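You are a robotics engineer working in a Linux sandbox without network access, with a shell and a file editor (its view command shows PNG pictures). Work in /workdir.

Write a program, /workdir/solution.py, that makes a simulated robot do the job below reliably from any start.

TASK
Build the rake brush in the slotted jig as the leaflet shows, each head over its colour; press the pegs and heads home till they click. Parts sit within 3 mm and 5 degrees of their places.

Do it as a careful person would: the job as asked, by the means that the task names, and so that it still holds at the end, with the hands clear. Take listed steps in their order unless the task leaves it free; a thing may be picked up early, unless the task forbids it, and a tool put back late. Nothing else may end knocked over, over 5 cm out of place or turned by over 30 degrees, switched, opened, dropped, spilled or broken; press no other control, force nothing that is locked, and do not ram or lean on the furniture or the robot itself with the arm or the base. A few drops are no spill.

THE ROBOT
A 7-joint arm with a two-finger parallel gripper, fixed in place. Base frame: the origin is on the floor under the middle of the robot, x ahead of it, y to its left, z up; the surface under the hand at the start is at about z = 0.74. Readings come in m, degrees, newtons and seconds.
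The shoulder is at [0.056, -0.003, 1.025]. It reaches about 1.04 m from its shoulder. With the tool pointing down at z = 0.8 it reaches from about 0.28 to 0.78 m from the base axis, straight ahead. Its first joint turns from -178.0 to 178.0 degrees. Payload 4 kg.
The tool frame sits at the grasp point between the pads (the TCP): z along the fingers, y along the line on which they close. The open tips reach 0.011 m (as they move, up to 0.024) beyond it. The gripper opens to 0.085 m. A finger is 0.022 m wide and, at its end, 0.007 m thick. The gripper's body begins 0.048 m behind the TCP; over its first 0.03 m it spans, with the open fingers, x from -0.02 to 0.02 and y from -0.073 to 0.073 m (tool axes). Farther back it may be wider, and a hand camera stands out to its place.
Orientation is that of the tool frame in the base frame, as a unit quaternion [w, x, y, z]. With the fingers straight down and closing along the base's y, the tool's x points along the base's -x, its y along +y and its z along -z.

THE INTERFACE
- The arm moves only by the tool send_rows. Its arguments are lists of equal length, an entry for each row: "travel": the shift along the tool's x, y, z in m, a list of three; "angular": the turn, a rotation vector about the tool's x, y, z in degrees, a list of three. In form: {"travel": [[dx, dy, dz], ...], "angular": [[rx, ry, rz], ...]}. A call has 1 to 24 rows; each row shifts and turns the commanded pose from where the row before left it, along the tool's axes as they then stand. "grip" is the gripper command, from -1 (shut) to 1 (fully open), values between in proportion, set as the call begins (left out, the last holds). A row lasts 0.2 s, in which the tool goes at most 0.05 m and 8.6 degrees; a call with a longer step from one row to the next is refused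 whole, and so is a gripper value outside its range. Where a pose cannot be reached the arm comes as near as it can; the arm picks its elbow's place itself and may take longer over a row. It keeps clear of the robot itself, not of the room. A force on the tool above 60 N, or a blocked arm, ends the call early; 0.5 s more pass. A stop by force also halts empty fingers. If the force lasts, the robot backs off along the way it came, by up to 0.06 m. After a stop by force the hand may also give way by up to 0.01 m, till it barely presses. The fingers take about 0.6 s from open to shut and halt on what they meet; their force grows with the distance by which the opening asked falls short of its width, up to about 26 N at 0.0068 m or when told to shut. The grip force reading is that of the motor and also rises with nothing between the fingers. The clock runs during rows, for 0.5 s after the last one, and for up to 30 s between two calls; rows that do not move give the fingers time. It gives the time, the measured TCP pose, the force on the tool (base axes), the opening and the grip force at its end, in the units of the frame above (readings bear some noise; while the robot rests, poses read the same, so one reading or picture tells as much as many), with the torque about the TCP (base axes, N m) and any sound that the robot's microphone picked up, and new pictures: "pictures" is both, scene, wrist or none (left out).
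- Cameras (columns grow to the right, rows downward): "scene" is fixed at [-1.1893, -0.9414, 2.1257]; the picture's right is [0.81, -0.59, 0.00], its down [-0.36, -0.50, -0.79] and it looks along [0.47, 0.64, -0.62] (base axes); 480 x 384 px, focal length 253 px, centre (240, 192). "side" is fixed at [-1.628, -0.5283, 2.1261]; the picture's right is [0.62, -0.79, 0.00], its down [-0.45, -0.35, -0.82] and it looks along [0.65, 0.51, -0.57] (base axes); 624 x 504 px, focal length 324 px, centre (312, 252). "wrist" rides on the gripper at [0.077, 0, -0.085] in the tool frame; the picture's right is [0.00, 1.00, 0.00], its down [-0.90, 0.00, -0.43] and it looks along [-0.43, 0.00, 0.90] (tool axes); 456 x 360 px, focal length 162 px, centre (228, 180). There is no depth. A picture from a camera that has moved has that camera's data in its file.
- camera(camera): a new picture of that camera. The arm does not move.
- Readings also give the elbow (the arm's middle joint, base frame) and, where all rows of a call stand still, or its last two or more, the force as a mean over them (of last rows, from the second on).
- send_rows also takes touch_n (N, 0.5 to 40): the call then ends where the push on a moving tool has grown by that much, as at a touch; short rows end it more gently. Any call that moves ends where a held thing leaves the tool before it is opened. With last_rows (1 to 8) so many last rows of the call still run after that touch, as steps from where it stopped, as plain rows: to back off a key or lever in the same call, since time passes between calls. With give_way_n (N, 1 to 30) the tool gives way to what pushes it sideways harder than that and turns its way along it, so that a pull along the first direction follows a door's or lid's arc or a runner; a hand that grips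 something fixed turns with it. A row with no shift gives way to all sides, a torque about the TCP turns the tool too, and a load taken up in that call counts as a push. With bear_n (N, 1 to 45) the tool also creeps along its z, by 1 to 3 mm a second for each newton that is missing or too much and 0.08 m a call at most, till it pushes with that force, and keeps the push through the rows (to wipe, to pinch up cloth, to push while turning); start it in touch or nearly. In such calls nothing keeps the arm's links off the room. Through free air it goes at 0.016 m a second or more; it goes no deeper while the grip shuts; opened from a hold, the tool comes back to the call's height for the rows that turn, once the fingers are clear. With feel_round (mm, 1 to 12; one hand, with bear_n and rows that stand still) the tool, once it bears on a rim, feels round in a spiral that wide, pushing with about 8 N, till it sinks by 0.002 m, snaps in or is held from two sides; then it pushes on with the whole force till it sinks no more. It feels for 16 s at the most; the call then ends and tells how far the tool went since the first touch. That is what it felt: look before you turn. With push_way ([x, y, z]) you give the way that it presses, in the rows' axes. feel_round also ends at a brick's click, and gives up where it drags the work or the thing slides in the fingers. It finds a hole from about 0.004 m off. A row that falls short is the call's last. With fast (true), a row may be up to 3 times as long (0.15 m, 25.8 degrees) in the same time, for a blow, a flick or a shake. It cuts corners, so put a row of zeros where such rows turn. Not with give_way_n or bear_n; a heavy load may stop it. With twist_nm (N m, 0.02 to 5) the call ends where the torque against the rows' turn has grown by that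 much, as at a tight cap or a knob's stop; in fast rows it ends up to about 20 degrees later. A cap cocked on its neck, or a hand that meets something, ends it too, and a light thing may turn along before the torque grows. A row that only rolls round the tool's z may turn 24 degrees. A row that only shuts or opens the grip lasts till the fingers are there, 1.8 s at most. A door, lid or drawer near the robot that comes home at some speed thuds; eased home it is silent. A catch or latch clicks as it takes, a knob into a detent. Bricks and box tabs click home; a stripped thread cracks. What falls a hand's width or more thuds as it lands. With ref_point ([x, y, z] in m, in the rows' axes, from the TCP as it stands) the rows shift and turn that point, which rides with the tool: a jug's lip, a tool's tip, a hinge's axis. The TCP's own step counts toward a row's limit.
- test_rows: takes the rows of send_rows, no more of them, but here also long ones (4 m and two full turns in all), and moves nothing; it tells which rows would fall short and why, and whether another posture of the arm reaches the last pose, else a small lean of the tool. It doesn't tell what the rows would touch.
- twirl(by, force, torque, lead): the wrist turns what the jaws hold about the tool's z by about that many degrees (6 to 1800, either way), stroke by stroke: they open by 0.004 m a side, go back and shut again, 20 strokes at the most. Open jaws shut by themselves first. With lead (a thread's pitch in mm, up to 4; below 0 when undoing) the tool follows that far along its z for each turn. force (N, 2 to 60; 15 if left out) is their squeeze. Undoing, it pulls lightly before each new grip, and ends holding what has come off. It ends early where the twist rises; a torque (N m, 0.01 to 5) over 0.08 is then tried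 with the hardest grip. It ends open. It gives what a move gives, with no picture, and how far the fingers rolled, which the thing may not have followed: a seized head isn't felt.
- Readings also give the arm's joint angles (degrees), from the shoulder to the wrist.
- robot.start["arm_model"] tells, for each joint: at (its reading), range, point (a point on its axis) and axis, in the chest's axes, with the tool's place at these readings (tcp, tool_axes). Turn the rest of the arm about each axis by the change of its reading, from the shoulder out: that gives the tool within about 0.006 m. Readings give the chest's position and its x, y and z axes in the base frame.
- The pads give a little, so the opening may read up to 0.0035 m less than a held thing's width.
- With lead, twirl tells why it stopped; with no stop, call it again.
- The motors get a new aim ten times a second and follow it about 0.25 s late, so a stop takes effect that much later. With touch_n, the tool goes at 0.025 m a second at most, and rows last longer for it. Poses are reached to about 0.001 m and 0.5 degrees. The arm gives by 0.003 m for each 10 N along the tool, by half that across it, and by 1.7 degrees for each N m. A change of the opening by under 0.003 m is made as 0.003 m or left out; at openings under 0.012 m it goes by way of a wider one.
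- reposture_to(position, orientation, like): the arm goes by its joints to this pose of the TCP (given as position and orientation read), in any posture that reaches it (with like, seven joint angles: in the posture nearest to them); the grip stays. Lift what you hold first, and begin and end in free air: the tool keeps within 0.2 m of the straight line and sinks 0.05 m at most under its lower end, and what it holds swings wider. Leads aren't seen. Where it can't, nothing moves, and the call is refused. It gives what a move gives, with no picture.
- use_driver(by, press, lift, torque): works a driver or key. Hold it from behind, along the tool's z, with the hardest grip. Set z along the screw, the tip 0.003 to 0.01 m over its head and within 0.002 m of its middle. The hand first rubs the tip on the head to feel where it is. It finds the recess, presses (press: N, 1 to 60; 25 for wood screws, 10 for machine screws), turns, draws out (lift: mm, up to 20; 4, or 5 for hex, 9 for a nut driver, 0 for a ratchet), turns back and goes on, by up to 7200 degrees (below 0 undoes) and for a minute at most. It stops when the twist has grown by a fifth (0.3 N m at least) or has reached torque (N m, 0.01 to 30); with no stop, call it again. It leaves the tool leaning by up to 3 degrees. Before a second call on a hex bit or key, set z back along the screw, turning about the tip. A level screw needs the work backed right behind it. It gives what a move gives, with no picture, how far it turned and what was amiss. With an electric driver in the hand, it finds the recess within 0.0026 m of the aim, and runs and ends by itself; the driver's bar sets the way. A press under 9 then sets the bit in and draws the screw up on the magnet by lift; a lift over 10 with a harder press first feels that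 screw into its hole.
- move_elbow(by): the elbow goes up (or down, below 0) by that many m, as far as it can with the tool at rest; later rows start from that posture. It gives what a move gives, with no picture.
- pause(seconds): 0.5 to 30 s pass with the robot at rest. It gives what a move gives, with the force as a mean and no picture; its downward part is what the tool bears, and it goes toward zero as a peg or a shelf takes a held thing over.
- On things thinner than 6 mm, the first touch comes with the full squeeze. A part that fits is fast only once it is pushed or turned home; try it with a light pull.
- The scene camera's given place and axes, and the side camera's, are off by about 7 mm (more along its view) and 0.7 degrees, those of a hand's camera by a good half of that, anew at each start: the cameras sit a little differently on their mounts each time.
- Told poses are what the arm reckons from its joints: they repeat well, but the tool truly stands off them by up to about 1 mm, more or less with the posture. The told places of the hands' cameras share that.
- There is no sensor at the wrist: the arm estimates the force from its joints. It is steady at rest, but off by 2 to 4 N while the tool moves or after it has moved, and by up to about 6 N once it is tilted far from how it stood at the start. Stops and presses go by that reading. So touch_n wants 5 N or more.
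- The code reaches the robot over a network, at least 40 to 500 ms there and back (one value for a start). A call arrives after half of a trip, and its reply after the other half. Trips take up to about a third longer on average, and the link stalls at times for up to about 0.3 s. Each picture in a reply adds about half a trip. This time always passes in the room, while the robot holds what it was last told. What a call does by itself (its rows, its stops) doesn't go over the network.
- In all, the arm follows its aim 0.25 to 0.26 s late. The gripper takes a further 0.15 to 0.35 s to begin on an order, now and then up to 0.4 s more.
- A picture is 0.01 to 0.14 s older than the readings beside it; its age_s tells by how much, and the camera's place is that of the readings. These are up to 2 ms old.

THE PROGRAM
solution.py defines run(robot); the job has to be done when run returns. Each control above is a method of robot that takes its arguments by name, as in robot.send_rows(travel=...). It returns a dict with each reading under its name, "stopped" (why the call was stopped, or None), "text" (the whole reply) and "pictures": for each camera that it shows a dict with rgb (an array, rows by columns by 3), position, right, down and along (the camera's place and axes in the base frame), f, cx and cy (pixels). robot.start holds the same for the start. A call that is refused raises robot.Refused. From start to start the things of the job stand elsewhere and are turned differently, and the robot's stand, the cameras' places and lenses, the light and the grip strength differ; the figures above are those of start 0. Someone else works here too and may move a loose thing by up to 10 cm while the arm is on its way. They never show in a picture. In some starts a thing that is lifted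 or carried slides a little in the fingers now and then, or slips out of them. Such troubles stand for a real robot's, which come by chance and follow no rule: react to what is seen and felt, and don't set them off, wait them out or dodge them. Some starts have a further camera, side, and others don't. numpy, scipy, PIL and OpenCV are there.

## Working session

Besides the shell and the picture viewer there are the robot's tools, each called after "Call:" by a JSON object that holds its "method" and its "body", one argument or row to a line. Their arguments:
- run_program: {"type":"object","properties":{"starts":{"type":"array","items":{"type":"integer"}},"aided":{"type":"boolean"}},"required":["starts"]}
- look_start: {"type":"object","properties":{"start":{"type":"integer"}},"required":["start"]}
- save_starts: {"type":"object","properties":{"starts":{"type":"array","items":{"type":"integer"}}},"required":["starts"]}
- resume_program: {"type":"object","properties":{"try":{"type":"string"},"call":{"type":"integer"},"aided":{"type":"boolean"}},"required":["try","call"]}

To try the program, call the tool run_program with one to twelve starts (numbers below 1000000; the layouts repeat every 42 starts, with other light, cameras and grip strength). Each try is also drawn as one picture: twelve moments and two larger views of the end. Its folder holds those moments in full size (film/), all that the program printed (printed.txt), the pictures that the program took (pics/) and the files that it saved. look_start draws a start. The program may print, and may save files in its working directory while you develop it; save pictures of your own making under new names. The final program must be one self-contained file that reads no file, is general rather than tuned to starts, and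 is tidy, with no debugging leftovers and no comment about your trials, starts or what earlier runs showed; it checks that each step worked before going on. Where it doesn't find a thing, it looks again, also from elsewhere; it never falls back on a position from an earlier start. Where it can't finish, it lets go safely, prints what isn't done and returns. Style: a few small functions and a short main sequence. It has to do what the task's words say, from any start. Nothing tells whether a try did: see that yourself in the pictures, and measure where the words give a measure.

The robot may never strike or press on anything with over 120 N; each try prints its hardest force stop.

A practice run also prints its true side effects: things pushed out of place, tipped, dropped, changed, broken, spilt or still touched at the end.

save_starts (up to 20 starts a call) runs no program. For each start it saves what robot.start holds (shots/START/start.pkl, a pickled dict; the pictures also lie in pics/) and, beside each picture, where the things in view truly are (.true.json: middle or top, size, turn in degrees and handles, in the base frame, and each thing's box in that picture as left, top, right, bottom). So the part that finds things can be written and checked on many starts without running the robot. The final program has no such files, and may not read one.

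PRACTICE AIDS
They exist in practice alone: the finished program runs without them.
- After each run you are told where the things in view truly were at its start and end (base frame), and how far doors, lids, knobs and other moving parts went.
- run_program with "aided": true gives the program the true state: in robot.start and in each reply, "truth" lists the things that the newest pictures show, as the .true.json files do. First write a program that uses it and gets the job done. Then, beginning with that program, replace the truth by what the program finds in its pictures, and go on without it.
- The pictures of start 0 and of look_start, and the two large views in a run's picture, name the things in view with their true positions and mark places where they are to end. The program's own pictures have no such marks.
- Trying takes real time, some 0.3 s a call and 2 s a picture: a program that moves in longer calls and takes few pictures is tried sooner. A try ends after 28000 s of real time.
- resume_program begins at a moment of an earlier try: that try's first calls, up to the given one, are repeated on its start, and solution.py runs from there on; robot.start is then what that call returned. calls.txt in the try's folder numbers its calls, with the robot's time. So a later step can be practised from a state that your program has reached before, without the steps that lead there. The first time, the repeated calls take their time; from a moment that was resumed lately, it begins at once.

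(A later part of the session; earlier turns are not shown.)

```bash
cd /workdir/dev; cat src/10_base.py src/20_models.py src/30_arm.py
```

```text
"""Builds the rake brush in its jig: stock, five canes, yoke, two pegs, five heads.

Lengths are in metres. Once the bench is found, everything is reckoned in the bench frame: origin on
the mat under the jig's slot, x away from the robot, y to its left, z up. A part's own frame has its
origin in the middle of its lower end and its z pointing up, as it stands in the finished brush.
"""
from collections import namedtuple
from itertools import product

import cv2
import numpy as np
from numpy.linalg import inv, norm
from scipy.spatial.transform import Rotation

X, Y, Z = np.eye(3)
DOWN = np.diag([-1.0, 1.0, -1.0])


class Trouble(Exception):
    """A step didn't work."""


# ---------------------------------------------------------------- poses and solids

def unit(v):
    return v / (norm(v, axis=-1, keepdims=True) + 1e-12)


def turn(axis, degrees):
    return Rotation.from_rotvec(np.multiply.outer(np.radians(degrees), unit(axis))).as_matrix()


def pose(R=np.eye(3), p=(0, 0, 0)):
    T = np.zeros(np.broadcast_shapes(np.shape(R)[:-2], np.shape(p)[:-1]) + (4, 4))
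    T[..., :3, :3], T[..., :3, 3], T[..., 3, 3] = R, p, 1
    return T


def nudged(x):
    """The pose of a shift x[:3] and a rotation vector x[3:6]."""
    return pose(Rotation.from_rotvec(x[3:6]).as_matrix(), x[:3])


def shifted(T, by):
    return pose(T[..., :3, :3], T[..., :3, 3] + by)


def raised(T, by):
    return shifted(T, np.multiply.outer(by, Z))


def apply(T, points):
    return np.asarray(points) @ T[:3, :3].T + T[:3, 3]


def angle_between(a, b):
    return np.degrees(np.arccos(np.clip(np.sum(unit(a) * unit(b), -1), -1, 1)))


def grid(*axes):
    return np.stack(np.meshgrid(*axes, indexing="ij"), -1)


Solid = namedtuple("Solid", "stuff pose half round")


def box(stuff, centre, half, R=np.eye(3)):
    return Solid(stuff, pose(R, centre), np.array(half), False)


def rod(stuff, low, high, radius, x=0.0, y=0.0):
    return Solid(stuff, pose(p=(x, y, (low + high) / 2)), np.array([radius, radius, (high - low) / 2]), True)


def corners(solid):
    return apply(solid.pose, grid(*[(-h, h) for h in solid.half]).reshape(-1, 3))


def placed(T, solids):
    return [s._replace(pose=T @ s.pose) for s in solids]


def distance(points, solid):
    local = np.abs((points - solid.pose[:3, 3]) @ solid.pose[:3, :3])
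    if solid.round:
        local[..., 0] = np.hypot(local[..., 0], local[..., 1])
        local[..., 1] = -1
    beyond = local - solid.half
    return norm(np.maximum(beyond, 0), axis=-1) + np.minimum(beyond.max(-1), 0)


def hit(origin, rays, solid):
    """After how many of their lengths the rays meet the solid (infinite if they miss it)."""
    o, d = (origin - solid.pose[:3, 3]) @ solid.pose[:3, :3], rays @ solid.pose[:3, :3] + 1e-12
    middle, half = -o / d, solid.half / np.abs(d)
    if solid.round:
        flat = np.sum(d[..., :2] ** 2, -1, keepdims=True)
        middle[..., :2] = -np.sum(o[..., :2] * d[..., :2], -1, keepdims=True) / flat
        square = middle[..., :1] ** 2 - (np.sum(o[..., :2] ** 2, -1, keepdims=True) - solid.half[0] ** 2) / flat
        half[..., :2] = np.sqrt(np.maximum(square, 0))
    near, far = (middle - half).max(-1), (middle + half).min(-1)
    return np.where((near < far) & (far > 0), near, np.inf)


def balls_in(solids):
    """Balls (x, y, z, radius) that about fill these solids."""
    balls = []
    for s in solids:
        r = s.half.min()
        centres = grid(*[np.linspace(r - h, h - r, 1 + int(np.ceil(1.4 * (h - r) / r))) for h in s.half])
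        balls += [(*c, r) for c in apply(s.pose, centres.reshape(-1, 3))]
    return np.array(balls).reshape(-1, 4)


def clearance(poses, balls, solids, enough=0.02):
    """For each pose, the least gap between the balls carried by it and the solids."""
    points = balls[:, :3] @ poses[:, :3, :3].transpose(0, 2, 1) + poses[:, None, :3, 3]
    gaps = np.full(points.shape[:2], enough)
    pad = balls[:, 3:] + enough
    low, high = points.min(0) - pad, points.max(0) + pad
    for s in solids:
        extent = np.abs(s.pose[:3, :3]) @ s.half
        near = np.all((low < s.pose[:3, 3] + extent) & (high > s.pose[:3, 3] - extent), 1)
        if near.any():
            gaps[:, near] = np.minimum(gaps[:, near], distance(points[:, near], s) - balls[near, 3])
    return gaps.min(1)


# ---------------------------------------------------------------- the bench, the parts and the hand

MAT = box("mat", (0.1, 0, -0.1), (0.32, 1.2, 0.1))
JIG = box("walnut", (0, 0, 0.023), (0.037, 0.058, 0.023))
LABEL = box("other", (-0.037, 0, 0.024), (0.0003, 0.058, 0.019))
CANE_RACK = box("beech", (0.045, 0.19, 0.009), (0.04, 0.1, 0.009))
PIN_RACK = box("beech", (0.03, -0.19, 0.006), (0.025, 0.1, 0.006))
PINS = [rod("beech", 0.01, 0.022, 0.005, 0.03, -0.19 + 0.04 * i) for i in range(-2, 3)]
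TAPES = [box("tape", (0.02, y, 0), (0.24, 0.009, 0.0006)) for y in (0.32, -0.32)]
OTHER_BAYS = [box("other", (-0.11, -0.57, 0.035), (0.021, 0.2, 0.037)),
              box("other", (-0.005, -0.585, 0.035), (0.035, 0.2, 0.037)),
              box("other", (-0.11, 0.57, 0.012), (0.025, 0.203, 0.013)),
              box("other", (-0.01, 0.6, 0.04), (0.03, 0.187, 0.04))]
LEAFLET = [box("other", (0.092, 0, 0.125), (0.022, 0.214, 0.154), turn(Y, 30)),
           box("other", (0.125, 0, 0.05), (0.07, 0.214, 0.05))]
OTHER_LEAFLETS = placed(pose(p=(0.118, 0.6, 0)), LEAFLET) + placed(pose(p=(0.118, -0.615, 0)), LEAFLET)
FIXED = [MAT, JIG, LABEL, CANE_RACK, PIN_RACK] + PINS + TAPES + OTHER_BAYS + OTHER_LEAFLETS

CANE_HOLES = [(0.067, 0.19 + 0.041 * i, 0.005) for i in range(-2, 3)]
COLOURS = ["flax", "pine", "rush", "heather", "hemp"]
PITCH, PEG_PLACE = 0.022, 0.066

# width: between the pads; grippable: the stretch that they may take, best at "balance"; home: the height of the
# lower end in the finished brush; entry: its height where it meets its place; release: where the fingers let go.
Kind = namedtuple("Kind", "name length width grippable balance home entry release solids")
STOCK = Kind("stock", 0.112, 0.026, (0.002, 0.062), 0.08, 0.006, 0.046, 0.026,
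             [box("beech", (0, 0, 0.05), (0.011, 0.013, 0.05)), box("beech", (0, 0, 0.101), (0.011, 0.076, 0.011))]
             + [box("beech", (0, 0.038 * s, 0.0855), (0.011, 0.034, 0.01), turn(X, 21.5 * s)) for s in (1, -1)])
CANE = Kind("cane", 0.066, 0.012, (0.024, 0.065), 0.055, 0.102, 0.118, 0.102,
            [rod("cane", 0, 0.066, 0.006), rod("cane", 0.016, 0.021, 0.008)])
YOKE = Kind("yoke", 0.01, 0.022, (-0.075, 0.075), 0, 0.123, 0.168, 0.123,
            [box("cherry", (0, 0, 0.005), (0.011, 0.076, 0.005))])
PEG = Kind("peg", 0.041, 0.013, (0.027, 0.041), 0.034, 0.106, 0.133, 0.113,
           [rod("peg", 0, 0.027, 0.003), rod("peg", 0.027, 0.041, 0.0065)])
HEADS = [Kind(f"{colour} head", 0.068, 0.018, (0.004, 0.066), 0.03, 0.153, 0.168, 0.153,
              [rod("twine", 0, 0.014, 0.0093), rod(colour, 0.014, 0.068, 0.0093)]) for colour in COLOURS]

FULL_OPENING = 0.085
CAMERA_MOUNT = pose(turn(Y, -25.5) @ turn(Z, 90), (0.077, 0, -0.0845))


def tip_reach(opening):
    """How far the finger tips stand beyond the TCP; they swing forward as they close."""
    return np.sqrt(0.0575 ** 2 - (opening / 2 - 0.0057) ** 2) - 0.033


def finger_solids(opening):
    y, z = opening / 2, tip_reach(opening)
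    solids = []
    for s in (1, -1):
        solids += [box("hand", (0, s * (y + 0.0036), z - 0.0188), (0.011, 0.0036, 0.0188)),
                   box("hand", (0, s * (y + 0.0095), z - 0.027), (0.008, 0.0045, 0.015)),
                   box("hand", (0, s * (y + 0.013), z - 0.057), (0.018, 0.011, 0.017)),
                   box("hand", (0, s * (y + 0.026), z - 0.056), (0.0135, 0.012, 0.012))]
    return solids


def hand_balls(opening):
    """Balls for the fingers, the gripper's body, the camera and the wrist, in the tool frame."""
    y, z = opening / 2, tip_reach(opening)
    corners = [(a, s * (y + b), z - 0.001, 0.001) for a in np.linspace(-0.01, 0.01, 5) for b in (0.001, 0.006)
               for s in (1, -1)]
    body = [(0, b, -0.066, 0.021) for b in np.linspace(-0.053, 0.053, 7)]
    body += [(0, 0, c, 0.042) for c in (-0.1, -0.125)] + [(0, 0, c, 0.049) for c in np.arange(-0.31, -0.14, 0.027)]
    camera = [(0.08, b, -0.098, 0.022) for b in (-0.012, 0.012)] + [(0.055, 0, -0.115, 0.022)]
    return np.vstack([balls_in(finger_solids(opening)), corners, body, camera])


# ---------------------------------------------------------------- the arm

class Kinematics:
    """Forward and inverse kinematics, for many postures at once."""

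    def __init__(self, start, base):
        model = start["arm_model"]
        chest = base @ pose(np.array(start["chest axes"]).T, start["chest position"])
        self.base = base
        self.at = np.radians(model["at"])
        self.low, self.high = np.radians(model["range"]).T
        self.points = apply(chest, model["point"])
        self.axes = unit(np.array(model["axis"]) @ chest[:3, :3].T)
        self.tool = chest @ pose(Rotation.from_matrix(np.array(model["tool_axes"]).T).as_matrix(), model["tcp"])

    def forward(self, q):
        """The tool's poses, and a point on each joint's axis with that axis."""
        R, p = np.tile(np.eye(3), (len(q), 1, 1)), np.zeros((len(q), 3))
        points, axes = [], []
        for point, axis, angle in zip(self.points, self.axes, (q - self.at).T):
            points.append(R @ point + p)
            axes.append(R @ axis)
            R = R @ Rotation.from_rotvec(angle[:, None] * axis).as_matrix()
            p = points[-1] - R @ point
        return pose(R, p) @ self.tool, np.stack(points, 1), np.stack(axes, 1)

    def solve(self, goals, q, rounds=30, upright=0.1):
        """Postures for the goals from the first guesses q, and which of them arrive."""
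        low, high = self.low + np.radians(6), self.high - np.radians(6)
        q = np.clip(q, low, high)
        for i in range(rounds):
            T, points, axes = self.forward(q)
            twist = Rotation.from_matrix(goals[..., :3, :3] @ T[:, :3, :3].transpose(0, 2, 1)).as_rotvec()
            error = np.hstack([goals[..., :3, 3] - T[:, :3, 3], 0.3 * twist])
            J = np.concatenate([np.cross(axes, T[:, None, :3, 3] - points), 0.3 * axes], 2)
            ease = -0.15 * ((2 * q - low - high) / (high - low)) ** 7
            ease[:, 2] -= upright * q[:, 2]
            ease *= i < rounds - 8
            rest = error - np.einsum("nj,njk->nk", ease, J)
            step = ease + (J @ np.linalg.solve(J.transpose(0, 2, 1) @ J + 2e-4 * np.eye(6), rest[..., None]))[..., 0]
            q = np.clip(q + step / np.maximum(1, np.abs(step).max(1, keepdims=True) / 0.4), low, high)
        return q, norm(error, axis=1) < 0.001

    def strain(self, q):
        """Grows as a posture nears a joint's limit, a stretched elbow or a straight wrist."""
        room = np.degrees(np.minimum(q - self.low, self.high - q))
        room[:, 3] = np.minimum(room[:, 3], np.degrees(q[:, 3]) - 15)
        straight = np.exp(-(np.degrees(q[:, 5]) / 18) ** 2)
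        return 3 * np.exp(-np.maximum(room, 0) / 8).sum(1) + straight + 0.5 * q[:, 2] ** 2 + 0.1 * q[:, 4] ** 2

    def postures(self, goals, near):
        """For each goal the easiest posture, with its cost (infinite if there is none)."""
        wrist = apply(inv(self.base), goals[:, :3, 3] - 0.3 * goals[:, :3, 2])
        seeds = np.radians([(0, 35, 0, 85, j5, j6, j7) for j5, j6 in ((0, 60), (100, 60), (-100, 60), (0, -50))
                            for j7 in (-110, 0, 110)])
        near = np.broadcast_to(near, (len(goals), 7))[:, None]
        q = np.concatenate([np.tile(seeds, (len(goals), 1, 1)), near], 1)
        q[:, :-1, 0] = np.arctan2(wrist[:, 1:2], wrist[:, :1] - 0.06)
        each = q.shape[1]
        q, arrives = self.solve(np.repeat(goals, each, 0), q.reshape(-1, 7))
        way = np.abs(q - np.repeat(near[:, 0], each, 0)).max(1)
        cost = np.where(arrives & (np.abs(q[:, 2]) < 1.6), self.strain(q) + 0.25 * way, np.inf).reshape(-1, each)
        best = cost.argmin(1) + each * np.arange(len(goals))
        return q[best], cost.min(1)

    def gaps(self, q, balls, solids):
        """For each posture, the least gap that the hand with its load, and the forearm, keep."""
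        T, points, _ = self.forward(q)
        forearm = pose(p=np.linspace(points[:, 3], points[:, 5], 8).reshape(-1, 3))
        return np.minimum(clearance(T, balls, solids),
                          clearance(forearm, np.array([[0, 0, 0, 0.05]]), solids).reshape(8, -1).min(0))


class Arm:
    """The robot, with its readings and moves given in the bench frame."""

    def __init__(self, robot):
        self.robot, self.reading = robot, robot.start
        self.load = np.zeros((0, 4))
        self.rebase(np.eye(4))

    def rebase(self, bench):
        self.base = inv(bench)
        self.kinematics = Kinematics(self.robot.start, self.base)
        self.note(self.reading)
        self.aim = self.tool

    def note(self, reading):
        w, x, y, z = reading["orientation"]
        self.reading, self.opening = reading, reading["width"]
        self.tool = self.base @ pose(Rotation.from_quat([x, y, z, w]).as_matrix(), reading["position"])
        self.q = np.radians(reading["joint angles"])
        return reading

    def balls(self):
        return np.vstack([hand_balls(self.opening), self.load])

    def rest(self, rows, **options):
        return self.note(self.robot.send_rows(travel=[[0, 0, 0]] * rows, angular=[[0, 0, 0]] * rows, **options))

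    def grip(self, opening):
        return self.rest(1, grip=float(np.clip(2 * opening / FULL_OPENING - 1, -1, 1)))

    def line(self, goal, step=0.02, **options):
        """Moves the tool straight to the goal. Rows start from the commanded pose, kept in self.aim."""
        shift = goal[:3, 3] - self.aim[:3, 3]
        twist = Rotation.from_matrix(self.aim[:3, :3].T @ goal[:3, :3]).as_rotvec()
        count = int(np.clip(np.ceil(max(norm(shift) / step, np.degrees(norm(twist)) / 5)), 1, 24))
        axes = self.aim[:3, :3] @ Rotation.from_rotvec(np.outer(np.arange(count) / count, twist)).as_matrix()
        reading = self.note(self.robot.send_rows(travel=(shift @ axes / count).tolist(),
                                                 angular=[(np.degrees(twist) / count).tolist()] * count, **options))
        left = unit(shift) @ (goal[:3, 3] - self.tool[:3, 3]) if reading["stopped"] else 0
        self.aim = shifted(goal, -left * unit(shift))
        return reading

    def lower(self, goal, force=7):
        """Goes gently down to the goal, or to a touch; gives the height that is left."""
        self.line(goal, touch_n=force)
        return self.tool[2, 3] - goal[2, 3]

    def bear(self, force, rows=6, **options):
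        """Pushes straight down with this force, following what gives way."""
        before = self.tool[:3, 3]
        reading = self.rest(rows, bear_n=force, push_way=(-self.aim[2, :3]).tolist(), **options)
        self.aim = shifted(self.aim, self.tool[:3, 3] - before)
        return reading

    def route(self, q, lift):
        """Postures on the way to q that keep the tool over the straight line, lifted by so much."""
        count = int(np.ceil(np.abs(q - self.q).max() / np.radians(60)))
        share = np.linspace(0, 1, count + 1)[:, None]
        vias = self.q + share * (q - self.q)
        tools = self.kinematics.forward(vias)[0]
        tools[:, :3, 3] = tools[0, :3, 3] + share * (tools[-1, :3, 3] - tools[0, :3, 3]) + lift * Z
        pulled, arrives = self.kinematics.solve(tools, vias, rounds=16, upright=0)
        vias[:, 1] -= np.sign(vias[:, 1]) * lift / 0.6
        vias[arrives] = pulled[arrives]
        return np.vstack([vias if lift else vias[1:-1], q])

    def travel(self, goal, posture, solids):
        """Goes through free air to the goal, in about this posture and no higher than it has to."""
        q = self.kinematics.solve(goal[None], posture[None], upright=0.02)[0][0]
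        balls, ends = self.balls(), np.array([self.tool[:3, 3], goal[:3, 3]])
        at_ends = self.kinematics.gaps(np.array([self.q, q]), balls, solids)
        for lift in (0, 0.03, 0.06, 0.1, 0.15, 0.22, 0.3):
            route = self.route(q, lift)
            path = np.linspace(np.vstack([self.q, route[:-1]]), route, 14)[1:].reshape(-1, 7)
            away = norm(self.kinematics.forward(path)[0][:, None, :3, 3] - ends, axis=2)
            needed = np.min(np.minimum(at_ends - 0.001, at_ends / 3) + 0.05 * np.maximum(away - 0.04, 0), 1)
            if np.all(self.kinematics.gaps(path, balls, solids) >= np.minimum(needed, 0.015)):
                break
        else:
            raise Trouble("no free way for the arm")
        for via in route:
            self.swing(via)

    def swing(self, q, splits=3):
        """Turns the joints to the posture q; a swing that is refused is tried in two halves."""
        aim = self.kinematics.forward(q[None])[0][0]
        tool = inv(self.base) @ aim
        x, y, z, w = Rotation.from_matrix(tool[:3, :3]).as_quat()
        try:
            self.note(self.robot.reposture_to(position=tool[:3, 3].tolist(), orientation=[w, x, y, z],
                                              like=np.degrees(q).tolist()))
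        except self.robot.Refused as refusal:
            if not splits:
                raise Trouble(f"the arm refused a move: {refusal}")
            self.swing((self.q + q) / 2, splits - 1)
            return self.swing(q, splits - 1)
        self.aim = self.tool if self.reading["stopped"] else aim
        if self.reading["stopped"]:
            raise Trouble(f"the arm was stopped: {self.reading['stopped']}")
```

```bash
cd /workdir/dev; cat src/40_bench.py src/45_parts.py
```

```text
# ---------------------------------------------------------------- pictures, and the bench in them

class Picture:
    """A picture of the hand camera."""

    def __init__(self, shot, opening):
        axes = np.array([shot["right"], shot["down"], shot["along"]]).T
        self.told = self.camera = pose(Rotation.from_matrix(axes).as_matrix(), shot["position"])
        self.focal, self.centre = shot["f"], np.array([shot["cx"], shot["cy"]]) - 0.5
        self.rgb = cv2.GaussianBlur(shot["rgb"].astype("f4"), (0, 0), 0.6)
        self.opening = opening
        self.open_view = self.past_the_hand()

    def project(self, points, camera=None):
        local = apply(inv(self.camera if camera is None else camera), points)
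        return self.focal * local[..., :2] / np.maximum(local[..., 2:], 1e-3) + self.centre

    def past_the_hand(self):
        """1 where neither the hand nor the picture's rim is in the way."""
        mask = np.zeros(self.rgb.shape[:2], "u1")
        mask[3:-3, 3:-3] = 1
        y, z = self.opening / 2, tip_reach(self.opening)
        links = [box("hand", (0, s * (y + 0.028), z - 0.075), (0.016, 0.016, 0.03)) for s in (1, -1)]
        for s in finger_solids(self.opening) + links + [box("hand", (0, 0, -0.075), (0.03, 0.07, 0.012))]:
            pixels = np.clip(self.project(corners(s._replace(half=s.half + 0.003)), CAMERA_MOUNT), -3000, 3000)
            cv2.fillConvexPoly(mask, cv2.convexHull(pixels.round().astype("i4")), 0)
        return mask.astype("f4")


def sample(image, pixels):
    """The image's values at these places, 0 outside it."""
    places = np.clip(pixels, -9, 9999).reshape(len(pixels), -1, 2).astype("f4")
    values = cv2.remap(image, places[..., 0], places[..., 1], cv2.INTER_LINEAR)
    return values.reshape(pixels.shape[:-1] + image.shape[2:])


def correlate(image, template):
    """Correlation with the template's middle laid on each pixel."""
    return cv2.filter2D(image.astype("f4"), -1, template.astype("f4"), borderType=cv2.BORDER_CONSTANT)


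def guess_bench(pictures, table_height):
    """Matches the warm colours of racks, tapes and floor; gives the match's worth and the bench's pose."""
    step = 0.006
    ground = grid(np.arange(-0.3, 1.3, step), np.arange(-1.2, 1.2, step), [table_height + 0.01])[:, :, 0]
    warmth, count = 0, 0
    for picture in pictures:
        red, _, blue = np.moveaxis(picture.rgb + 5, 2, 0)
        pixels = picture.project(ground, picture.told)
        warmth += sample((red - blue) / (red + blue) * picture.open_view, pixels)
        count += sample(picture.open_view, pixels)
    seen = count > 0.9
    warmth = warmth * seen / np.maximum(count, 0.9)
    around = grid(*[np.arange(-70, 71) * step] * 2, [0])[:, :, 0]
    best = (-1, None)
    for yaw in range(-90, 91, 3):
        spots = around @ turn(Z, yaw)
        window = (np.abs(spots[..., 0] + 0.07) < 0.18) & (np.abs(spots[..., 1]) < 0.36)
        warm = np.any([distance(spots, s) < 1e-6 for s in [CANE_RACK, PIN_RACK] + TAPES], 0) | (spots[..., 0] < -0.22)
        warm = (warm + 0.5 * (distance(spots, JIG) < 1e-6)) * window
        n, a, b = correlate(seen, window) + 1, correlate(warmth, window), correlate(seen, warm)
        spread = (np.maximum(correlate(warmth ** 2, window) - a * a / n, 1)
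                  * np.maximum(correlate(seen, warm ** 2) - b * b / n, 1))
        match = (correlate(warmth, warm) - a * b / n) * np.sqrt(n / window.sum() / spread)
        if match.max() > best[0]:
            best = (match.max(), pose(turn(Z, yaw), ground.reshape(-1, 3)[match.argmax()] - 0.01 * Z))
    return best


def outline(chain, count):
    """Points along a chain of corners, each paired with one a little farther on."""
    start, way = np.array(chain)[:-1, None], np.diff(chain, axis=0)[:, None]
    points = start + way * np.linspace(0.08, 0.92, count)[:, None]
    return np.stack([points, points + 1e-4 * unit(way)], 2).reshape(-1, 2, 3)


def top_outline(solid, count):
    """The top's rim, run round with the inside on the left."""
    signs = np.array([(-1, -1, 1), (1, -1, 1), (1, 1, 1), (-1, 1, 1), (-1, -1, 1)])
    return outline(apply(solid.pose, signs * solid.half), count)


def nearest_edges(picture, pairs, polarity, reach):
    """Looks across each outline point for an edge (polarity 1: brighter on the left; 0: either way)."""
    along = unit(pairs[:, 1] - pairs[:, 0])
    across = along[:, ::-1] * (1, -1)
    offsets = np.arange(-reach - 1, reach + 1.01, 0.25)
    line = pairs[:, :1] + offsets[:, None] * across[:, None]
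    profile = np.mean([sample(picture.rgb, line + k * along[:, None]) for k in (-0.7, 0, 0.7)], 0)
    change, offsets = profile[:, 4:] - profile[:, :-4], offsets[2:-2]
    slope = norm(change, axis=2) * (change[..., 0] * polarity[:, None] >= 0)
    slope = cv2.GaussianBlur(slope, (7, 1), 1.5)
    peak = (slope[:, 1:-1] >= slope[:, 2:]) & (slope[:, 1:-1] >= slope[:, :-2])
    i = np.argmax(peak * (slope * np.exp(-0.5 * (offsets / reach) ** 2))[:, 1:-1], 1) + 1
    a, b, c = (slope[np.arange(len(i)), i + k] for k in (-1, 0, 1))
    offset = offsets[i] + 0.25 * np.clip(0.5 * (a - c) / np.minimum(a - 2 * b + c, -1e-6), -1, 1)
    return pairs[:, 0] + offset[:, None] * across, across, (b > 4) & peak.any(1)


def fit_edges(pictures, project, polarity, spread, reaches, always=0):
    """Fits values x, expected within their spread, so that the outline project(x) lies on edges.

    The last points, as many as "always", count even where the hand is. Gives x and the share that fits.
    """
    x = np.zeros(len(spread))
    for reach in reaches:
        found, weights = [], []
        for picture, pairs in zip(pictures, project(x)):
            found.append(nearest_edges(picture, pairs, polarity, reach))
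            weights.append(1.0 * (sample(picture.open_view, pairs[:, 0]) > 0.99))
            weights[-1][len(pairs) - always:] = 0.1
        places, across, sharp = (np.concatenate(f) for f in zip(*found))
        weights = np.concatenate(weights)

        def misses(values):
            return np.sum((np.concatenate(project(values))[:, 0] - places) * across, 1)

        miss = misses(x)
        J = np.stack([(misses(x + 1e-5 * e) - miss) / 1e-5 for e in np.eye(len(x))], 1)
        step = np.zeros(len(x))
        for scale in max(0.3, reach / 4) * np.array([2] * 3 + [1] * 7):
            w = 2 * weights * sharp / (1 + ((miss + J @ step) / scale) ** 2) ** 2
            step = -np.linalg.solve(J.T @ (w[:, None] * J) + np.diag(spread ** -2.0), J.T @ (w * miss) + x / spread ** 2)
        x = x + step
    return x, np.sum(weights * sharp * (np.abs(miss + J @ step) < 0.7)) / max(weights.sum(), 1)


def calibrate(pictures, bench, eye):
    """Refines the bench's pose and the camera's true seat on its mount from edges of bench and pads."""
    slot = box("walnut", (0, 0, 0.023), (0.0114, 0.0135, 0.023))
    shapes = [(top_outline(JIG, 10), 0), (top_outline(slot, 4), -1), (top_outline(CANE_RACK, 12), 1),
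              (top_outline(PIN_RACK, 12), 1)]
    shapes += [(top_outline(tape, 12).reshape(4, 12, 2, 3)[::2].reshape(-1, 2, 3), 1) for tape in TAPES]
    points = np.vstack([s for s, _ in shapes])
    y, z = FULL_OPENING / 2, tip_reach(FULL_OPENING)
    pads = np.vstack([outline([(0.011, a, z - 0.008), (0.011, a, z - 0.0376), (0.011, b, z - 0.0376),
                               (0.011, b, z - 0.008)], 5)
                      for a, b in ((y + 0.0015, y + 0.0069), (-y - 0.0069, -y - 0.0015))])
    polarity = np.concatenate([[sign] * len(s) for s, sign in shapes] + [[1] * len(pads)])

    def project(x):
        world, seat = apply(bench @ nudged(x[:6]), points), eye @ nudged(x[6:])
        return [np.vstack([p.project(world, p.told @ seat), p.project(pads, CAMERA_MOUNT @ seat)]) for p in pictures]

    spread = np.array([0.02, 0.02, 0.003, 1e-5, 1e-5, 0.05, 0.006, 0.006, 0.012, 0.01, 0.01, 0.01])
    x, share = fit_edges(pictures, project, polarity, spread, (8, 6, 4, 3, 2, 1.5, 1.5), len(pads))
    return bench @ nudged(x[:6]), eye @ nudged(x[6:]), share


def find_leaflet(pictures):
    """The pose of the leaflet's foot, from its lower and side edges."""
    card = outline([(0.1, 0.21, 0.178), (0, 0.21, 0.005), (0, -0.21, 0.005), (0.1, -0.21, 0.178)], 16)
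    guesses = pose(turn(Z, np.repeat(np.arange(-6, 7, 1.5), 21 * 61)),
                   np.tile(grid(np.linspace(0.09, 0.15, 21), np.linspace(-0.12, 0.12, 61), [0]).reshape(-1, 3), (9, 1)))
    inward = np.cross(turn(Y, -60) @ Z, unit(card[:, 1] - card[:, 0])) * 0.005
    contrast = 0
    for picture in pictures:
        light = np.where(picture.open_view > 0, np.log(picture.rgb[..., 1] + 10), 0)
        sides = [sample(light, picture.project(np.einsum("nij,kj->nki", guesses[:, :3, :3], card[:, 0] + s * inward)
                                               + guesses[:, None, :3, 3])) for s in (1, -1)]
        contrast += np.sum(np.clip(sides[0] - sides[1], -0.3, 0.3) * (np.minimum(*sides) > 2), 1)
    return guesses[contrast.argmax()]

# ---------------------------------------------------------------- finding the parts

# Log brightness, warmth and greenness relative to the mat; spreads of brightness, along and across the hue.
STUFFS = {
    "mat": (-0.05, 0.005, 0, 0.16, 0.022, 0.01), "tape": (0.38, 0.33, 0.09, 0.1, 0.08, 0.022),
    "walnut": (-0.25, 0.44, -0.01, 0.35, 0.1, 0.022), "beech": (0.2, 0.47, 0.07, 0.22, 0.08, 0.016),
    "cherry": (-0.15, 0.66, 0, 0.4, 0.14, 0.025), "cane": (-0.3, 0.62, 0.17, 0.28, 0.15, 0.035),
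    "peg": (-0.42, 0.35, -0.01, 0.24, 0.11, 0.016), "twine": (-0.28, 0.55, 0.12, 0.3, 0.14, 0.022),
    "flax": (-0.14, 0.8, 0.255, 0.27, 0.24, 0.026), "pine": (-0.4, 1.0, -0.05, 0.26, 0.27, 0.05),
    "rush": (-0.58, 0.17, 0.32, 0.28, 0.13, 0.032), "heather": (-0.87, 0.14, -0.02, 0.32, 0.07, 0.016),
    "hemp": (0.2, 0.115, 0.025, 0.27, 0.045, 0.01)}
STUFF_NUMBER = {name: i for i, name in enumerate([*STUFFS, "other"])}
TO_SHADES = np.array([[1 / 3, 1, -0.5], [1 / 3, 0, 1], [1 / 3, -1, -0.5]], "f4")


def blur(image, sigma):
    return cv2.GaussianBlur(image.astype("f4"), (0, 0), sigma)


def likelihood(shade, stuff):
    light, warm, green, *spread = STUFFS[stuff]
    a, b = unit(np.array([warm, green]))
    off = (shade - np.float32([light, warm, green])) @ np.float32(np.array([[1, 0, 0], [0, a, -b], [0, b, a]]) / spread)
    fall = 1 / (1 + np.einsum("...i,...i", off, off) / 7)
    return fall ** 5 / np.float32(np.prod(spread))


class View:
    """A picture, or a cut from it, in colours relative to the mat's."""

    def __init__(self, camera, focal, centre, shade, open_view):
        self.camera, self.focal, self.centre, self.shade, self.open_view = camera, focal, centre, shade, open_view
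        pixels = grid(*map(range, open_view.shape))[..., ::-1]
        self.rays = np.float32(np.dstack([(pixels - centre) / focal, np.ones(open_view.shape)]) @ camera[:3, :3].T)
        self.empty = np.full(open_view.shape, 9, "f4"), np.full(open_view.shape, STUFF_NUMBER["other"], "u1")

    project = Picture.project

    def render(self, solids, onto=None):
        """For each pixel, the depth at which it meets these solids and the number of the stuff there."""
        depth, stuff = (layer.copy() for layer in onto or self.empty)
        for solid in solids:
            seen_at = self.project(corners(solid))
            (u0, v0), (u1, v1) = np.clip([seen_at.min(0), seen_at.max(0) + 2], 0, 9999).astype(int)
            window = np.s_[v0:v1, u0:u1]
            if depth[window].size:
                met = hit(self.camera[:3, 3], self.rays[window], solid)
                stuff[window][met < depth[window]] = STUFF_NUMBER[solid.stuff]
                depth[window] = np.minimum(depth[window], met)
        return depth, stuff

    def cut(self, point, size, pixels=128):
        """The square round a point, about that many metres wide."""
        zoom = pixels / size * apply(inv(self.camera), point)[2] / self.focal
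        shift = pixels / 2 - zoom * self.project(point)
        warp = np.c_[zoom * np.eye(2), shift]
        return View(self.camera, zoom * self.focal, zoom * self.centre + shift,
                    *(cv2.warpAffine(image, warp, (pixels, pixels)) for image in (self.shade, self.open_view)))

    def evidence(self, kind, behind):
        """For each stuff of a kind, how far each pixel speaks for it (1) or against it (-1)."""
        if not hasattr(self, "likely"):
            self.likely = {stuff: likelihood(self.shade, stuff) for stuff in STUFFS}
        near = {stuff: cv2.dilate(np.uint8(behind == i), np.ones((5, 5))) for stuff, i in STUFF_NUMBER.items()}
        expected = sum(near[stuff] * self.likely[stuff] for stuff in STUFFS) + 0.5
        anything = sum(self.likely.values())
        usable = (self.open_view > 0.99) & (behind != STUFF_NUMBER["other"])
        own = {s.stuff for s in kind.solids}
        expected += sum(3 * likelihood(4 * self.shade, stuff) for stuff in own)  # rims, half mixed with the mat
        mine = sum(self.likely[stuff] for stuff in own)
        foreign = 0.15 * (anything - mine)
        return {stuff: usable * (self.likely[stuff] - expected - 0.5 * foreign) / (mine + expected + foreign)
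                for stuff in own}


def view_of(picture, camera, fixed):
    view = View(camera, picture.focal, picture.centre, np.log(picture.rgb + 8) @ TO_SHADES, picture.open_view)
    view.fixed = view.render(fixed)
    small, mat = view.shade[::4, ::4], ((view.fixed[1] == STUFF_NUMBER["mat"]) & (view.open_view > 0))[::4, ::4]
    level = np.median(small[mat], 0) if mat.any() else small.mean((0, 1))
    for _ in range(3):
        weight = (mat * np.exp(-np.sum(((small - level) / (0.4, 0.12, 0.06)) ** 2, -1)))[..., None] + 1e-9
        mean = np.sum(weight * small, (0, 1)) / weight.sum()
        level = (blur(weight * small, 8) + 1e-3 * mean) / (blur(weight, 8)[..., None] + 1e-3)
    view.shade = view.shade - cv2.resize(np.float32(level), view.shade.shape[1::-1])
    glare = (picture.rgb.max(-1) > 235) & (view.shade[..., 0] > 0.1) & (view.shade[..., 1] < 0.1)
    view.shade[glare, 1:] = STUFFS["hemp"][1:3]
    return view


def middle_of(kind, where):
    return apply(where, kind.length / 2 * Z)


def lying(kind, x=0.0, y=0.0, yaw=0.0):
    """The pose of a part that lies flat on the mat with its middle at (x, y)."""
    R = np.eye(3) if kind is YOKE else turn(Y, 90)
    height = -min(corners(s)[:, 2].min() for s in placed(pose(R), kind.solids))
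    return pose(turn(Z, yaw), (x, y, height)) @ pose(R, -kind.length / 2 * R[:, 2] * (1, 1, 0))


def likely_places(kind, views, others, count, near=None):
    """The flat poses that match best in a map of the mat, drawn from all the views."""
    step, flat = 0.002, lying(kind)
    height = middle_of(kind, flat)[2]
    ground = grid(np.arange(-0.27, 0.3, step), np.arange(-0.46, 0.46, step), [height])[:, :, 0]
    if near is not None:
        ground = grid(*[np.arange(-0.11, 0.11, step)] * 2, [height])[:, :, 0] + near * (1, 1, 0)
    maps, total = {s.stuff: 0 for s in kind.solids}, 10
    for view in views:
        depth, behind = view.render(others, view.fixed)
        pixels, sight = view.project(ground), ground - view.camera[:3, 3]
        weight = (sample(view.open_view * (behind != STUFF_NUMBER["other"]), pixels) * sight[..., 2] ** 6 / np.sum(sight ** 2, -1) ** 5
                  * (sample(depth, pixels) > sight @ view.camera[:3, 2] - 0.012))
        total += weight
        for stuff, evidence in view.evidence(kind, behind).items():
            maps[stuff] += weight * sample(evidence, pixels)
    around, yaws = grid(*[np.arange(-45, 46) * step] * 2, [height])[:, :, 0], np.arange(0, 360, 10)
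    match = np.zeros((len(yaws),) + ground.shape[:2], "f4")
    for layer, yaw in zip(match, yaws):
        for stuff in maps:
            shape = np.any([distance(around, s) < 0 for s in placed(lying(kind, yaw=yaw), kind.solids) if s.stuff == stuff], 0)
            layer += correlate(maps[stuff] / total, shape)
    places = []
    for _ in range(count):
        k, i, j = np.unravel_index(match.argmax(), match.shape)
        places.append(lying(kind, *ground[i, j, :2], yaws[k]))
        match[np.cos(np.radians(yaws - yaws[k])) > 0.7, max(i - 8, 0):i + 9, max(j - 8, 0):j + 9] = -1e9
    return places


def align(kind, where, cuts, freedom):
    """Shifts and turns a pose till the part's outline fits in the cuts; gives it with the fit's worth."""
    middle, stiffness = pose(p=middle_of(kind, where)), np.array(freedom) ** -2.0
    x = np.zeros(6)
    for sigma in (5, 4, 3, 2, 2, 1.5, 1.2, 1.2):
        H, g, votes = np.diag(stiffness), -stiffness * x, {s.stuff: [] for s in kind.solids}
        solids = placed(middle @ nudged(x) @ inv(middle) @ where, kind.solids)
        for cut, ground, evidence in cuts:
            depth, stuff = cut.render(solids)
            inside, shown = depth < 9, (depth < ground + 0.004) | (depth == 9)
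            depth = blur(depth * inside, sigma) / (blur(inside, sigma) + 1e-6)
            for name, speaks in evidence.items():
                mask, sure = stuff == STUFF_NUMBER[name], np.abs(speaks) * shown
                votes[name] += [speaks[mask & (sure > 0)]]
                dv, du = np.gradient(blur(mask, sigma))
                rim = np.hypot(du, dv) > 0.03 / sigma
                slope = np.c_[du[rim], dv[rim]] @ cut.camera[:3, :2].T
                slope -= np.sum(slope * cut.rays[rim], 1, keepdims=True) * cut.camera[:3, 2]
                slope *= -cut.focal / np.maximum(depth[rim, None], 0.02)
                lever = cut.camera[:3, 3] + cut.rays[rim] * depth[rim, None] - middle[:3, 3] - x[:3]
                J = np.c_[slope, np.cross(lever, slope)]
                H += J.T @ (J * blur(sure, sigma)[rim, None])
                g += J.T @ blur(sure * ((speaks > 0) * 1.0 - mask), sigma)[rim]
        x = x + np.linalg.solve(H, g)
    worth = np.mean([sum(map(np.sum, v)) / (sum(map(len, v)) + 100) for v in votes.values()])
    return middle @ nudged(x) @ inv(middle) @ where, worth


def cuts_round(kind, where, views, known):
    """For the nearest views: a cut round the part, the depth of what is known there, and the evidence."""
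    middle, cuts = middle_of(kind, where), []
    size = 2 * max(norm(corners(s) - middle, axis=1).max() for s in placed(where, kind.solids)) + 0.035
    for view in sorted(views, key=lambda v: norm(v.camera[:3, 3] - middle)):
        ahead = apply(inv(view.camera), middle)[2] > 0.04
        if len(cuts) < 5 and ahead and sample(view.open_view, view.project(middle[None]))[0]:
            cut = view.cut(middle, size)
            ground, behind = cut.render(known)
            cuts.append((cut, ground, cut.evidence(kind, behind)))
    return cuts


def fit_lying(kind, guess, views, known):
    """A part lies flat unless it fits clearly better, or only finds room, when propped up on something."""
    cuts = cuts_round(kind, guess, views, known)
    flat, worth = align(kind, guess, cuts, (0.05, 0.05, 1e-6, 1e-5, 1e-5, 0.5))
    free, free_worth = align(kind, flat, cuts, (0.05, 0.05, 0.003, 0.03, 0.03, 0.5))
    gaps = clearance(np.array([flat, free]), balls_in(kind.solids), known)
    higher = middle_of(kind, free)[2] - middle_of(kind, flat)[2]
    if higher > 0.002 and (free_worth > worth + 0.08 or gaps[0] < -0.003):
        return free, free_worth + 30 * min(gaps[1] + 0.005, 0)
    return flat, worth + 30 * min(gaps[0] + 0.005, 0)


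def find(kind, views, fixed, others, near=None):
    """The pose of the best match for this kind among the views, and its worth."""
    fits = []
    for place in likely_places(kind, views, others, 3, near):
        fits.append(fit_lying(kind, place, views, fixed + others))
        if fits[-1][1] > 0.45:
            break
    return max(fits, key=lambda fit: fit[1])
```

```bash
cd /workdir/dev; cat src/50_plan.py; cat load.py plantest.py truthparts.py prep.py data.py montage.py
```

```text
# ---------------------------------------------------------------- choosing grasps

class Part:
    """A part of the brush, with its pose as last known (None: not found) and the pose meant for it."""

    def __init__(self, kind, place):
        self.kind, self.pose, self.mounted = kind, None, False
        self.home = pose(p=(0, place or 0, kind.home))

    def solids(self):
        return [] if self.pose is None else placed(self.pose, self.kind.solids)


Grasps = namedtuple("Grasps", "tools costs width")
Plan = namedtuple("Plan", "cost width gape pick pick_posture put put_posture")
HOVER = 0.035


def spins(kind, step):
    """The turns about its own axis after which a part looks the same."""
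    return pose(turn(Z, np.arange(0, 360, 180 if kind in (STOCK, YOKE) else step)))


def tools_at(R, middle, bite, width):
    """Tool poses whose tips reach by "bite" beyond a middle, as far as the mat lets them; and that bite."""
    overhang = 0.011 * np.abs(R[:, 2, 0]) + (width / 2 + 0.011) * np.abs(R[:, 2, 1]) + 0.0012
    deepest = (middle[:, 2] - overhang) / np.maximum(-R[:, 2, 2], 0.1)
    bite = np.minimum(bite, deepest - 0.4 * (0.012 - bite))
    return pose(R, middle + (bite - tip_reach(width))[:, None] * R[:, :, 2]), bite


def side_grasps(kind, where):
    """Grasps across a part's length."""
    low, high = kind.grippable
    frames = where @ spins(kind, 15) @ (pose(np.array([Z, X, Y]).T, 0.005 * Z) if kind is YOKE else np.eye(4))
    places = np.linspace(low, high, 1 + int((high - low) / (0.0149 if kind is YOKE else 0.0029)))
    frame, place, lean, bite, side = grid(range(len(frames)), places, np.arange(0, 151, 7.5), (0.012, 0.007, 0.002),
                                          (0, 180)).reshape(-1, 5).T
    frames = frames[frame.astype(int)]
    R = frames[:, :3, :3] @ turn(Y, lean) @ DOWN @ turn(Z, side)
    tools, bite = tools_at(R, frames[:, :3, 3] + place[:, None] * frames[:, :3, 2], bite, kind.width)
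    along, lean = np.arange(low, high, 0.001), np.radians(lean)[:, None]
    across, behind = (along - place[:, None]) * np.sin(lean), (along - place[:, None]) * np.cos(lean) + bite[:, None]
    on_pad = (np.abs(across) < 0.0105) & (behind > 0.0005) & (behind < 0.035)
    contact = on_pad.sum(1)
    lever = np.abs((on_pad * along).sum(1) / np.maximum(contact, 1) - kind.balance)
    shallow = np.maximum(0.006 - (behind * on_pad).max(1), 0)
    costs = 0.06 * np.maximum(20 - contact, 0) + 25 * lever + 200 * shallow + 2 * np.abs(R[:, 2, 1]) + 0.8 * (1 + R[:, 2, 2])
    usable = (R[:, 2, 2] < -0.4) & (contact > 6)
    return Grasps(tools[usable], costs[usable], kind.width)


def end_grasps(kind, where):
    """Grasps from end to end, for a round part that lies too close to something for one across it."""
    spin, aside, bite, side = grid(np.arange(0, 360, 7.5), np.arange(-3, 4) * 0.003, (0.012, 0.005), (0, 180)).reshape(-1, 4).T
    R = where[:3, :3] @ turn(Z, spin) @ turn(X, 90) @ turn(Z, side)
    tools, bite = tools_at(R, middle_of(kind, where) + aside[:, None] * R[:, :, 0], bite, kind.length)
    usable = (R[:, 2, 2] < -0.6) & (bite > 0.001) & (kind not in (STOCK, YOKE))
    return Grasps(tools[usable], (2.5 + 80 * np.abs(aside) - 60 * bite + 1 + R[:, 2, 2])[usable], kind.length)


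def tightness(sweep, balls, solids):
    """A cost for passing close to things at any of these stacks of poses; infinite for no room."""
    gaps = np.full(len(sweep[0]), 0.004)
    for poses in sweep:
        free = gaps > 0.0008
        if free.any():
            gaps[free] = np.minimum(gaps[free], clearance(poses[free], balls, solids, 0.004))
    return np.where(gaps > 0.0008, 250 * (0.004 - gaps), np.inf)


def room_for(tools, opening, solids):
    """The tightness for the hand at these poses and above them."""
    balls, things = hand_balls(opening), [s for s in solids if s.stuff not in ("mat", "tape")]
    cost = tightness([raised(tools, h) for h in (0, 0.015, 0.04, 0.08, 0.13)], balls, things)
    return np.where(clearance(tools, balls, [MAT], 0.004) > 0.0003, cost, np.inf)


def plan_move(arm, kind, where, grasps, goals, solids, limit=np.inf):
    """The best way to take a part from where it lies to one of the goals, or None."""
    holds = inv(where) @ grasps.tools
    steep = -np.einsum("gk,nk->ng", goals[:, 2, :3], holds[:, :3, 2])
    costs = np.where(steep > 0.35, grasps.costs[:, None] + 1.5 * (1 - steep), np.inf)
    gapes = np.minimum(grasps.width + np.array([0.016, 0.007]), FULL_OPENING)
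    order = np.argsort(costs.min(1))
    best = None
    for batch in np.array_split(order, 1 + len(order) // 200):
        if not len(batch) or costs[batch[0]].min() + 0.8 > limit:
            break
        tools = grasps.tools[batch]
        tight = np.array([room_for(tools, gape, solids) for gape in gapes]) + [[0], [0.4]]
        own = tightness([tools], hand_balls(grasps.width + 0.01), placed(where, kind.solids))
        cost = costs[batch] + (tight.min(0) + own)[:, None]
        i, j = np.nonzero(cost < limit)
        if not len(i):
            continue
        puts = goals[j] @ holds[batch[i]]
        cost = cost[i, j] + room_for(puts, grasps.width + 0.008, solids)
        chosen = [k for k in np.argsort(cost)[:30] if cost[k] < limit]
        if not chosen:
            continue
        i, puts = i[chosen], puts[chosen]
        q_pick, pick_strain = arm.kinematics.postures(raised(tools[i], HOVER / 2), arm.q)
        q_put, put_strain = arm.kinematics.postures(raised(puts, HOVER / 2), q_pick)
        cost = cost[chosen] + pick_strain + put_strain
        k = cost.argmin()
        if cost[k] < limit:
            limit = cost[k]
            best = Plan(limit, grasps.width, gapes[tight[:, i[k]].argmin()], tools[i[k]], q_pick[k], puts[k], q_put[k])
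    return best


def plan_mounting(arm, part, where, solids, limit):
    kind = part.kind
    goals = raised(part.home, kind.release - kind.home) @ spins(kind, 30 if kind is PEG else 90)
    return plan_move(arm, kind, where, side_grasps(kind, where), goals, solids, limit)


def plan_parking(arm, part, solids, later):
    """A move to a free spot from which the part can well be mounted among the "later" solids, and that spot."""
    kind = part.kind
    spots = np.array([lying(kind, *spot) for spot in
                      grid((-0.15, -0.12, -0.09), np.arange(-0.27, 0.28, 0.03), (0, 90, 270)).reshape(-1, 3)])
    gaps = clearance(spots, balls_in(kind.solids), [s for s in solids + later if s.stuff not in ("mat", "tape")], 0.04)
    middles = np.array([middle_of(kind, spot) for spot in spots])
    appeal = 100 * gaps - 2 * norm(middles - middle_of(kind, part.pose), axis=1) - 2 * np.abs(middles[:, 1]) - 10 * np.abs(middles[:, 0] + 0.12)
    all_grasps = side_grasps(kind, part.pose), end_grasps(kind, part.pose)
    if not any(plan_move(arm, kind, part.pose, grasps, raised(part.pose, 0.06)[None], solids, 12) for grasps in all_grasps):
        return None
    for limit in (4.5, 7):
        for spot in [spots[i] for i in np.argsort(-appeal)[:12] if gaps[i] > 0.01]:
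            if plan_mounting(arm, part, spot, solids + later, limit):
                goals = raised(spot, 0.0005) @ spins(kind, 15)
                plans = [plan_move(arm, kind, part.pose, grasps, goals, solids, 3 * limit - 7) for grasps in all_grasps]
                if any(plans):
                    return min(filter(None, plans), key=lambda plan: plan.cost), spot
    return None
import sys,time,pickle; sys.path.insert(0,'/workdir/dev')
exec(open('/workdir/dev/sol.py').read()); exec(open('/workdir/dev/truthparts.py').read())
from data import survey
from montage import montage
CAL=pickle.load(open('/workdir/dev/calib.pkl','rb'))
def load(s):
    d=survey(s); b,eye,L=CAL[s]
    pics=[Picture(l['pic'],0.085) for l in d['log']]
    for p in pics: p.camera=inv(b)@p.told@eye
    parts,leaf=true_parts(d['truth'],inv(b))
    return d,pics,parts,leaf
exec(open('/workdir/dev/load.py').read())
import os
class Rob: pass
def detected(s):
    f=f'/workdir/dev/cache/det{s}.pkl'
    if not os.path.exists(f):
        d,pics,parts,leaf=load(s); F=fixed_solids(leaf); canes=[pose(p=h) for h in CANE_HOLES]
        others=[x for c in canes for x in placed(c,CANE.solids)]; views=[view_of(p,p.camera,F) for p in pics[3:9]]; out=[]
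        for kind in HEADS+[STOCK,YOKE,PEG,PEG]:
            where,worth=find(kind,views,F,others); others=others+placed(where,kind.solids)
            e=min(norm(middle_of(kind,p.pose)-middle_of(kind,where)) for p in parts if p.kind is kind)
            if e>0.004 or worth<0.35: print('det',s,kind.name,round(worth,2),round(e*1000))
            out.append(where)
        pickle.dump((out,leaf),open(f,'wb'))
    return pickle.load(open(f,'rb'))
if __name__=='__main__':
  for s in map(int,sys.argv[1:]):
    d=survey(s); r=Rob(); r.start=d['start']; arm=Arm(r); arm.rebase(CAL[s][0])
    found,leaf=detected(s); F=fixed_solids(leaf)
    parts=[Part(STOCK,0)]+[Part(CANE,PITCH*i) for i in range(-2,3)]+[Part(YOKE,0),Part(PEG,-PEG_PLACE),Part(PEG,PEG_PLACE)]+[Part(HEADS[4-i],PITCH*(i-2)) for i in range(5)]
    for p,w in zip(parts,[found[5]]+[pose(p=h) for h in CANE_HOLES]+found[6:]+found[4::-1]): p.pose=w
    brush=[x for p in parts[:7] for x in placed(p.home,p.kind.solids)]
    out=[]; t0=time.time()
    for p in parts:
        if p.kind is not CANE:
            others=F+[x for o in parts if o is not p for x in o.solids()]
            pl=plan_mounting(arm,p,p.pose,others,7)
            if pl: out.append('%s %.1f'%(p.kind.name[:4],pl.cost))
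            else:
                pk=plan_parking(arm,p,others,[])
                out.append('%s P%s%.1f'%(p.kind.name[:4],'e' if pk[0].width>0.03 else '',pk[0].cost) if pk else '%s NONE%s'%(p.kind.name[:4],(middle_of(p.kind,p.pose)*1000).round().astype(int).tolist()))
        p.pose=p.home
    print(s,'%.0fs'%(time.time()-t0),' | '.join(out),flush=True)

def true_parts(things, base):
    parts=[]; leaflet=None
    for t in things:
        n=t['name']; c=np.array(t['centre']); yaw=t['yaw']; tilt=t['tilt']
        if n=='brush stock':
            k=STOCK
            R=turn(Z,yaw+90)@turn(Y,tilt)
        elif n=='brush yoke': k=YOKE; R=turn(Z,yaw+90)
        elif n=='short cane': k=CANE; R=turn(Z,yaw+180)@turn(Y,tilt)
        elif n.endswith('brush head'): n=n.split()[0]; k=HEADS[COLOURS.index(n)]; R=turn(Z,yaw+180)@turn(Y,tilt)
        elif n=='locking peg': k=PEG; R=turn(Z,yaw+180)@turn(Y,tilt)
        else:
            if n=='rake brush leaflet': leaflet=base@pose(turn(Z,yaw+90),[*c[:2],0.74])@pose(p=(-0.0968,0,0))
            continue
        parts.append(Part(k,None)); parts[-1].pose=base@pose(R,c-R[:,2]*k.length/2)
    return parts,leaflet

def fixed_solids(leaflet):
    return FIXED+placed(leaflet,LEAFLET)
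import sys,time,pickle; sys.path.insert(0,'/workdir/dev')
exec(open('/workdir/dev/sol.py').read()); exec(open('/workdir/dev/truthparts.py').read())
from data import survey
from montage import montage
out={}
for s in range(20):
    d=survey(s); t0=time.time()
    pics=[Picture(l['pic'],0.085) for l in d['log']]
    worth,bench=guess_bench([Picture(d['start']['pictures']['wrist'],0.085)]+pics[:3],0.74); t1=time.time()
    S0=shifted(d['S'],d['Z']@[-0.002,0,0])
    b,eye,share=calibrate(pics,bench,np.eye(4)); t2=time.time()
    for p in pics: p.camera=inv(b)@p.told@eye
    L=find_leaflet(pics[:9]); parts,leaf=true_parts(d['truth'],inv(b))
    e=inv(S0)@b
    print(s,'%.2f'%worth,((inv(S0)@bench)[:2,3]*1000).round(),'share %.2f'%share,(e[:3,3]*1000).round(1),'yaw %.2f'%np.degrees(e[1,0]),(eye[:3,3]*1000).round(1),'leaf',((inv(leaf)@L)[:2,3]*1000).round(),np.degrees((inv(leaf)@L)[1,0]).round(1),'%.1f %.1f %.1f'%(t1-t0,t2-t1,time.time()-t2))
    out[s]=(b,eye,L)
pickle.dump(out,open('calib.pkl','wb'))
ims=[]
for f,w in (('013_start6/pics/095',0.020),('013_start6/pics/110',0.030),('013_start6/pics/152',0.0),('006_start0/pics/000',0.085)):
    im=cv2.imread(f'/workdir/runs/{f}_wrist.png'); import json; j=json.load(open(f'/workdir/runs/{f}_wrist.json'))
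    sh=dict(d['log'][0]['pic']); m=Picture(sh,w).open_view
    im[m==0,2]=160; ims.append(im)
montage(ims,4,'/workdir/view/m.png',0.75)
import pickle,glob,numpy as np
def survey(s):
    f=glob.glob(f'/workdir/runs/00[678]_start{s}/survey.pkl')[0]
    d=pickle.load(open(f,'rb')); 
    S=np.eye(4); S[:3,:3]=d['Z']; S[:3,3]=d['O']; d['S']=S
    return d
import sys, cv2, numpy as np
def montage(files, cols, out, scale=1.0, labels=None):
    ims=[cv2.imread(f) if isinstance(f,str) else f for f in files]
    h=max(i.shape[0] for i in ims); w=max(i.shape[1] for i in ims)
    h=int(h*scale); w=int(w*scale)
    rows=(len(ims)+cols-1)//cols
    M=np.zeros((rows*h,cols*w,3),np.uint8)
    for k,im in enumerate(ims):
        im=cv2.resize(im,None,fx=scale,fy=scale,interpolation=cv2.INTER_CUBIC if scale>1 else cv2.INTER_AREA)[:h,:w]
        cv2.putText(im,str(labels[k] if labels else k),(4,16),cv2.FONT_HERSHEY_SIMPLEX,0.55,(0,255,255),2)
        M[k//cols*h:k//cols*h+im.shape[0],k%cols*w:k%cols*w+im.shape[1]]=im
    cv2.imwrite(out,M)
if __name__=='__main__':
    montage(sys.argv[4:],int(sys.argv[2]),sys.argv[1],float(sys.argv[3]))
```

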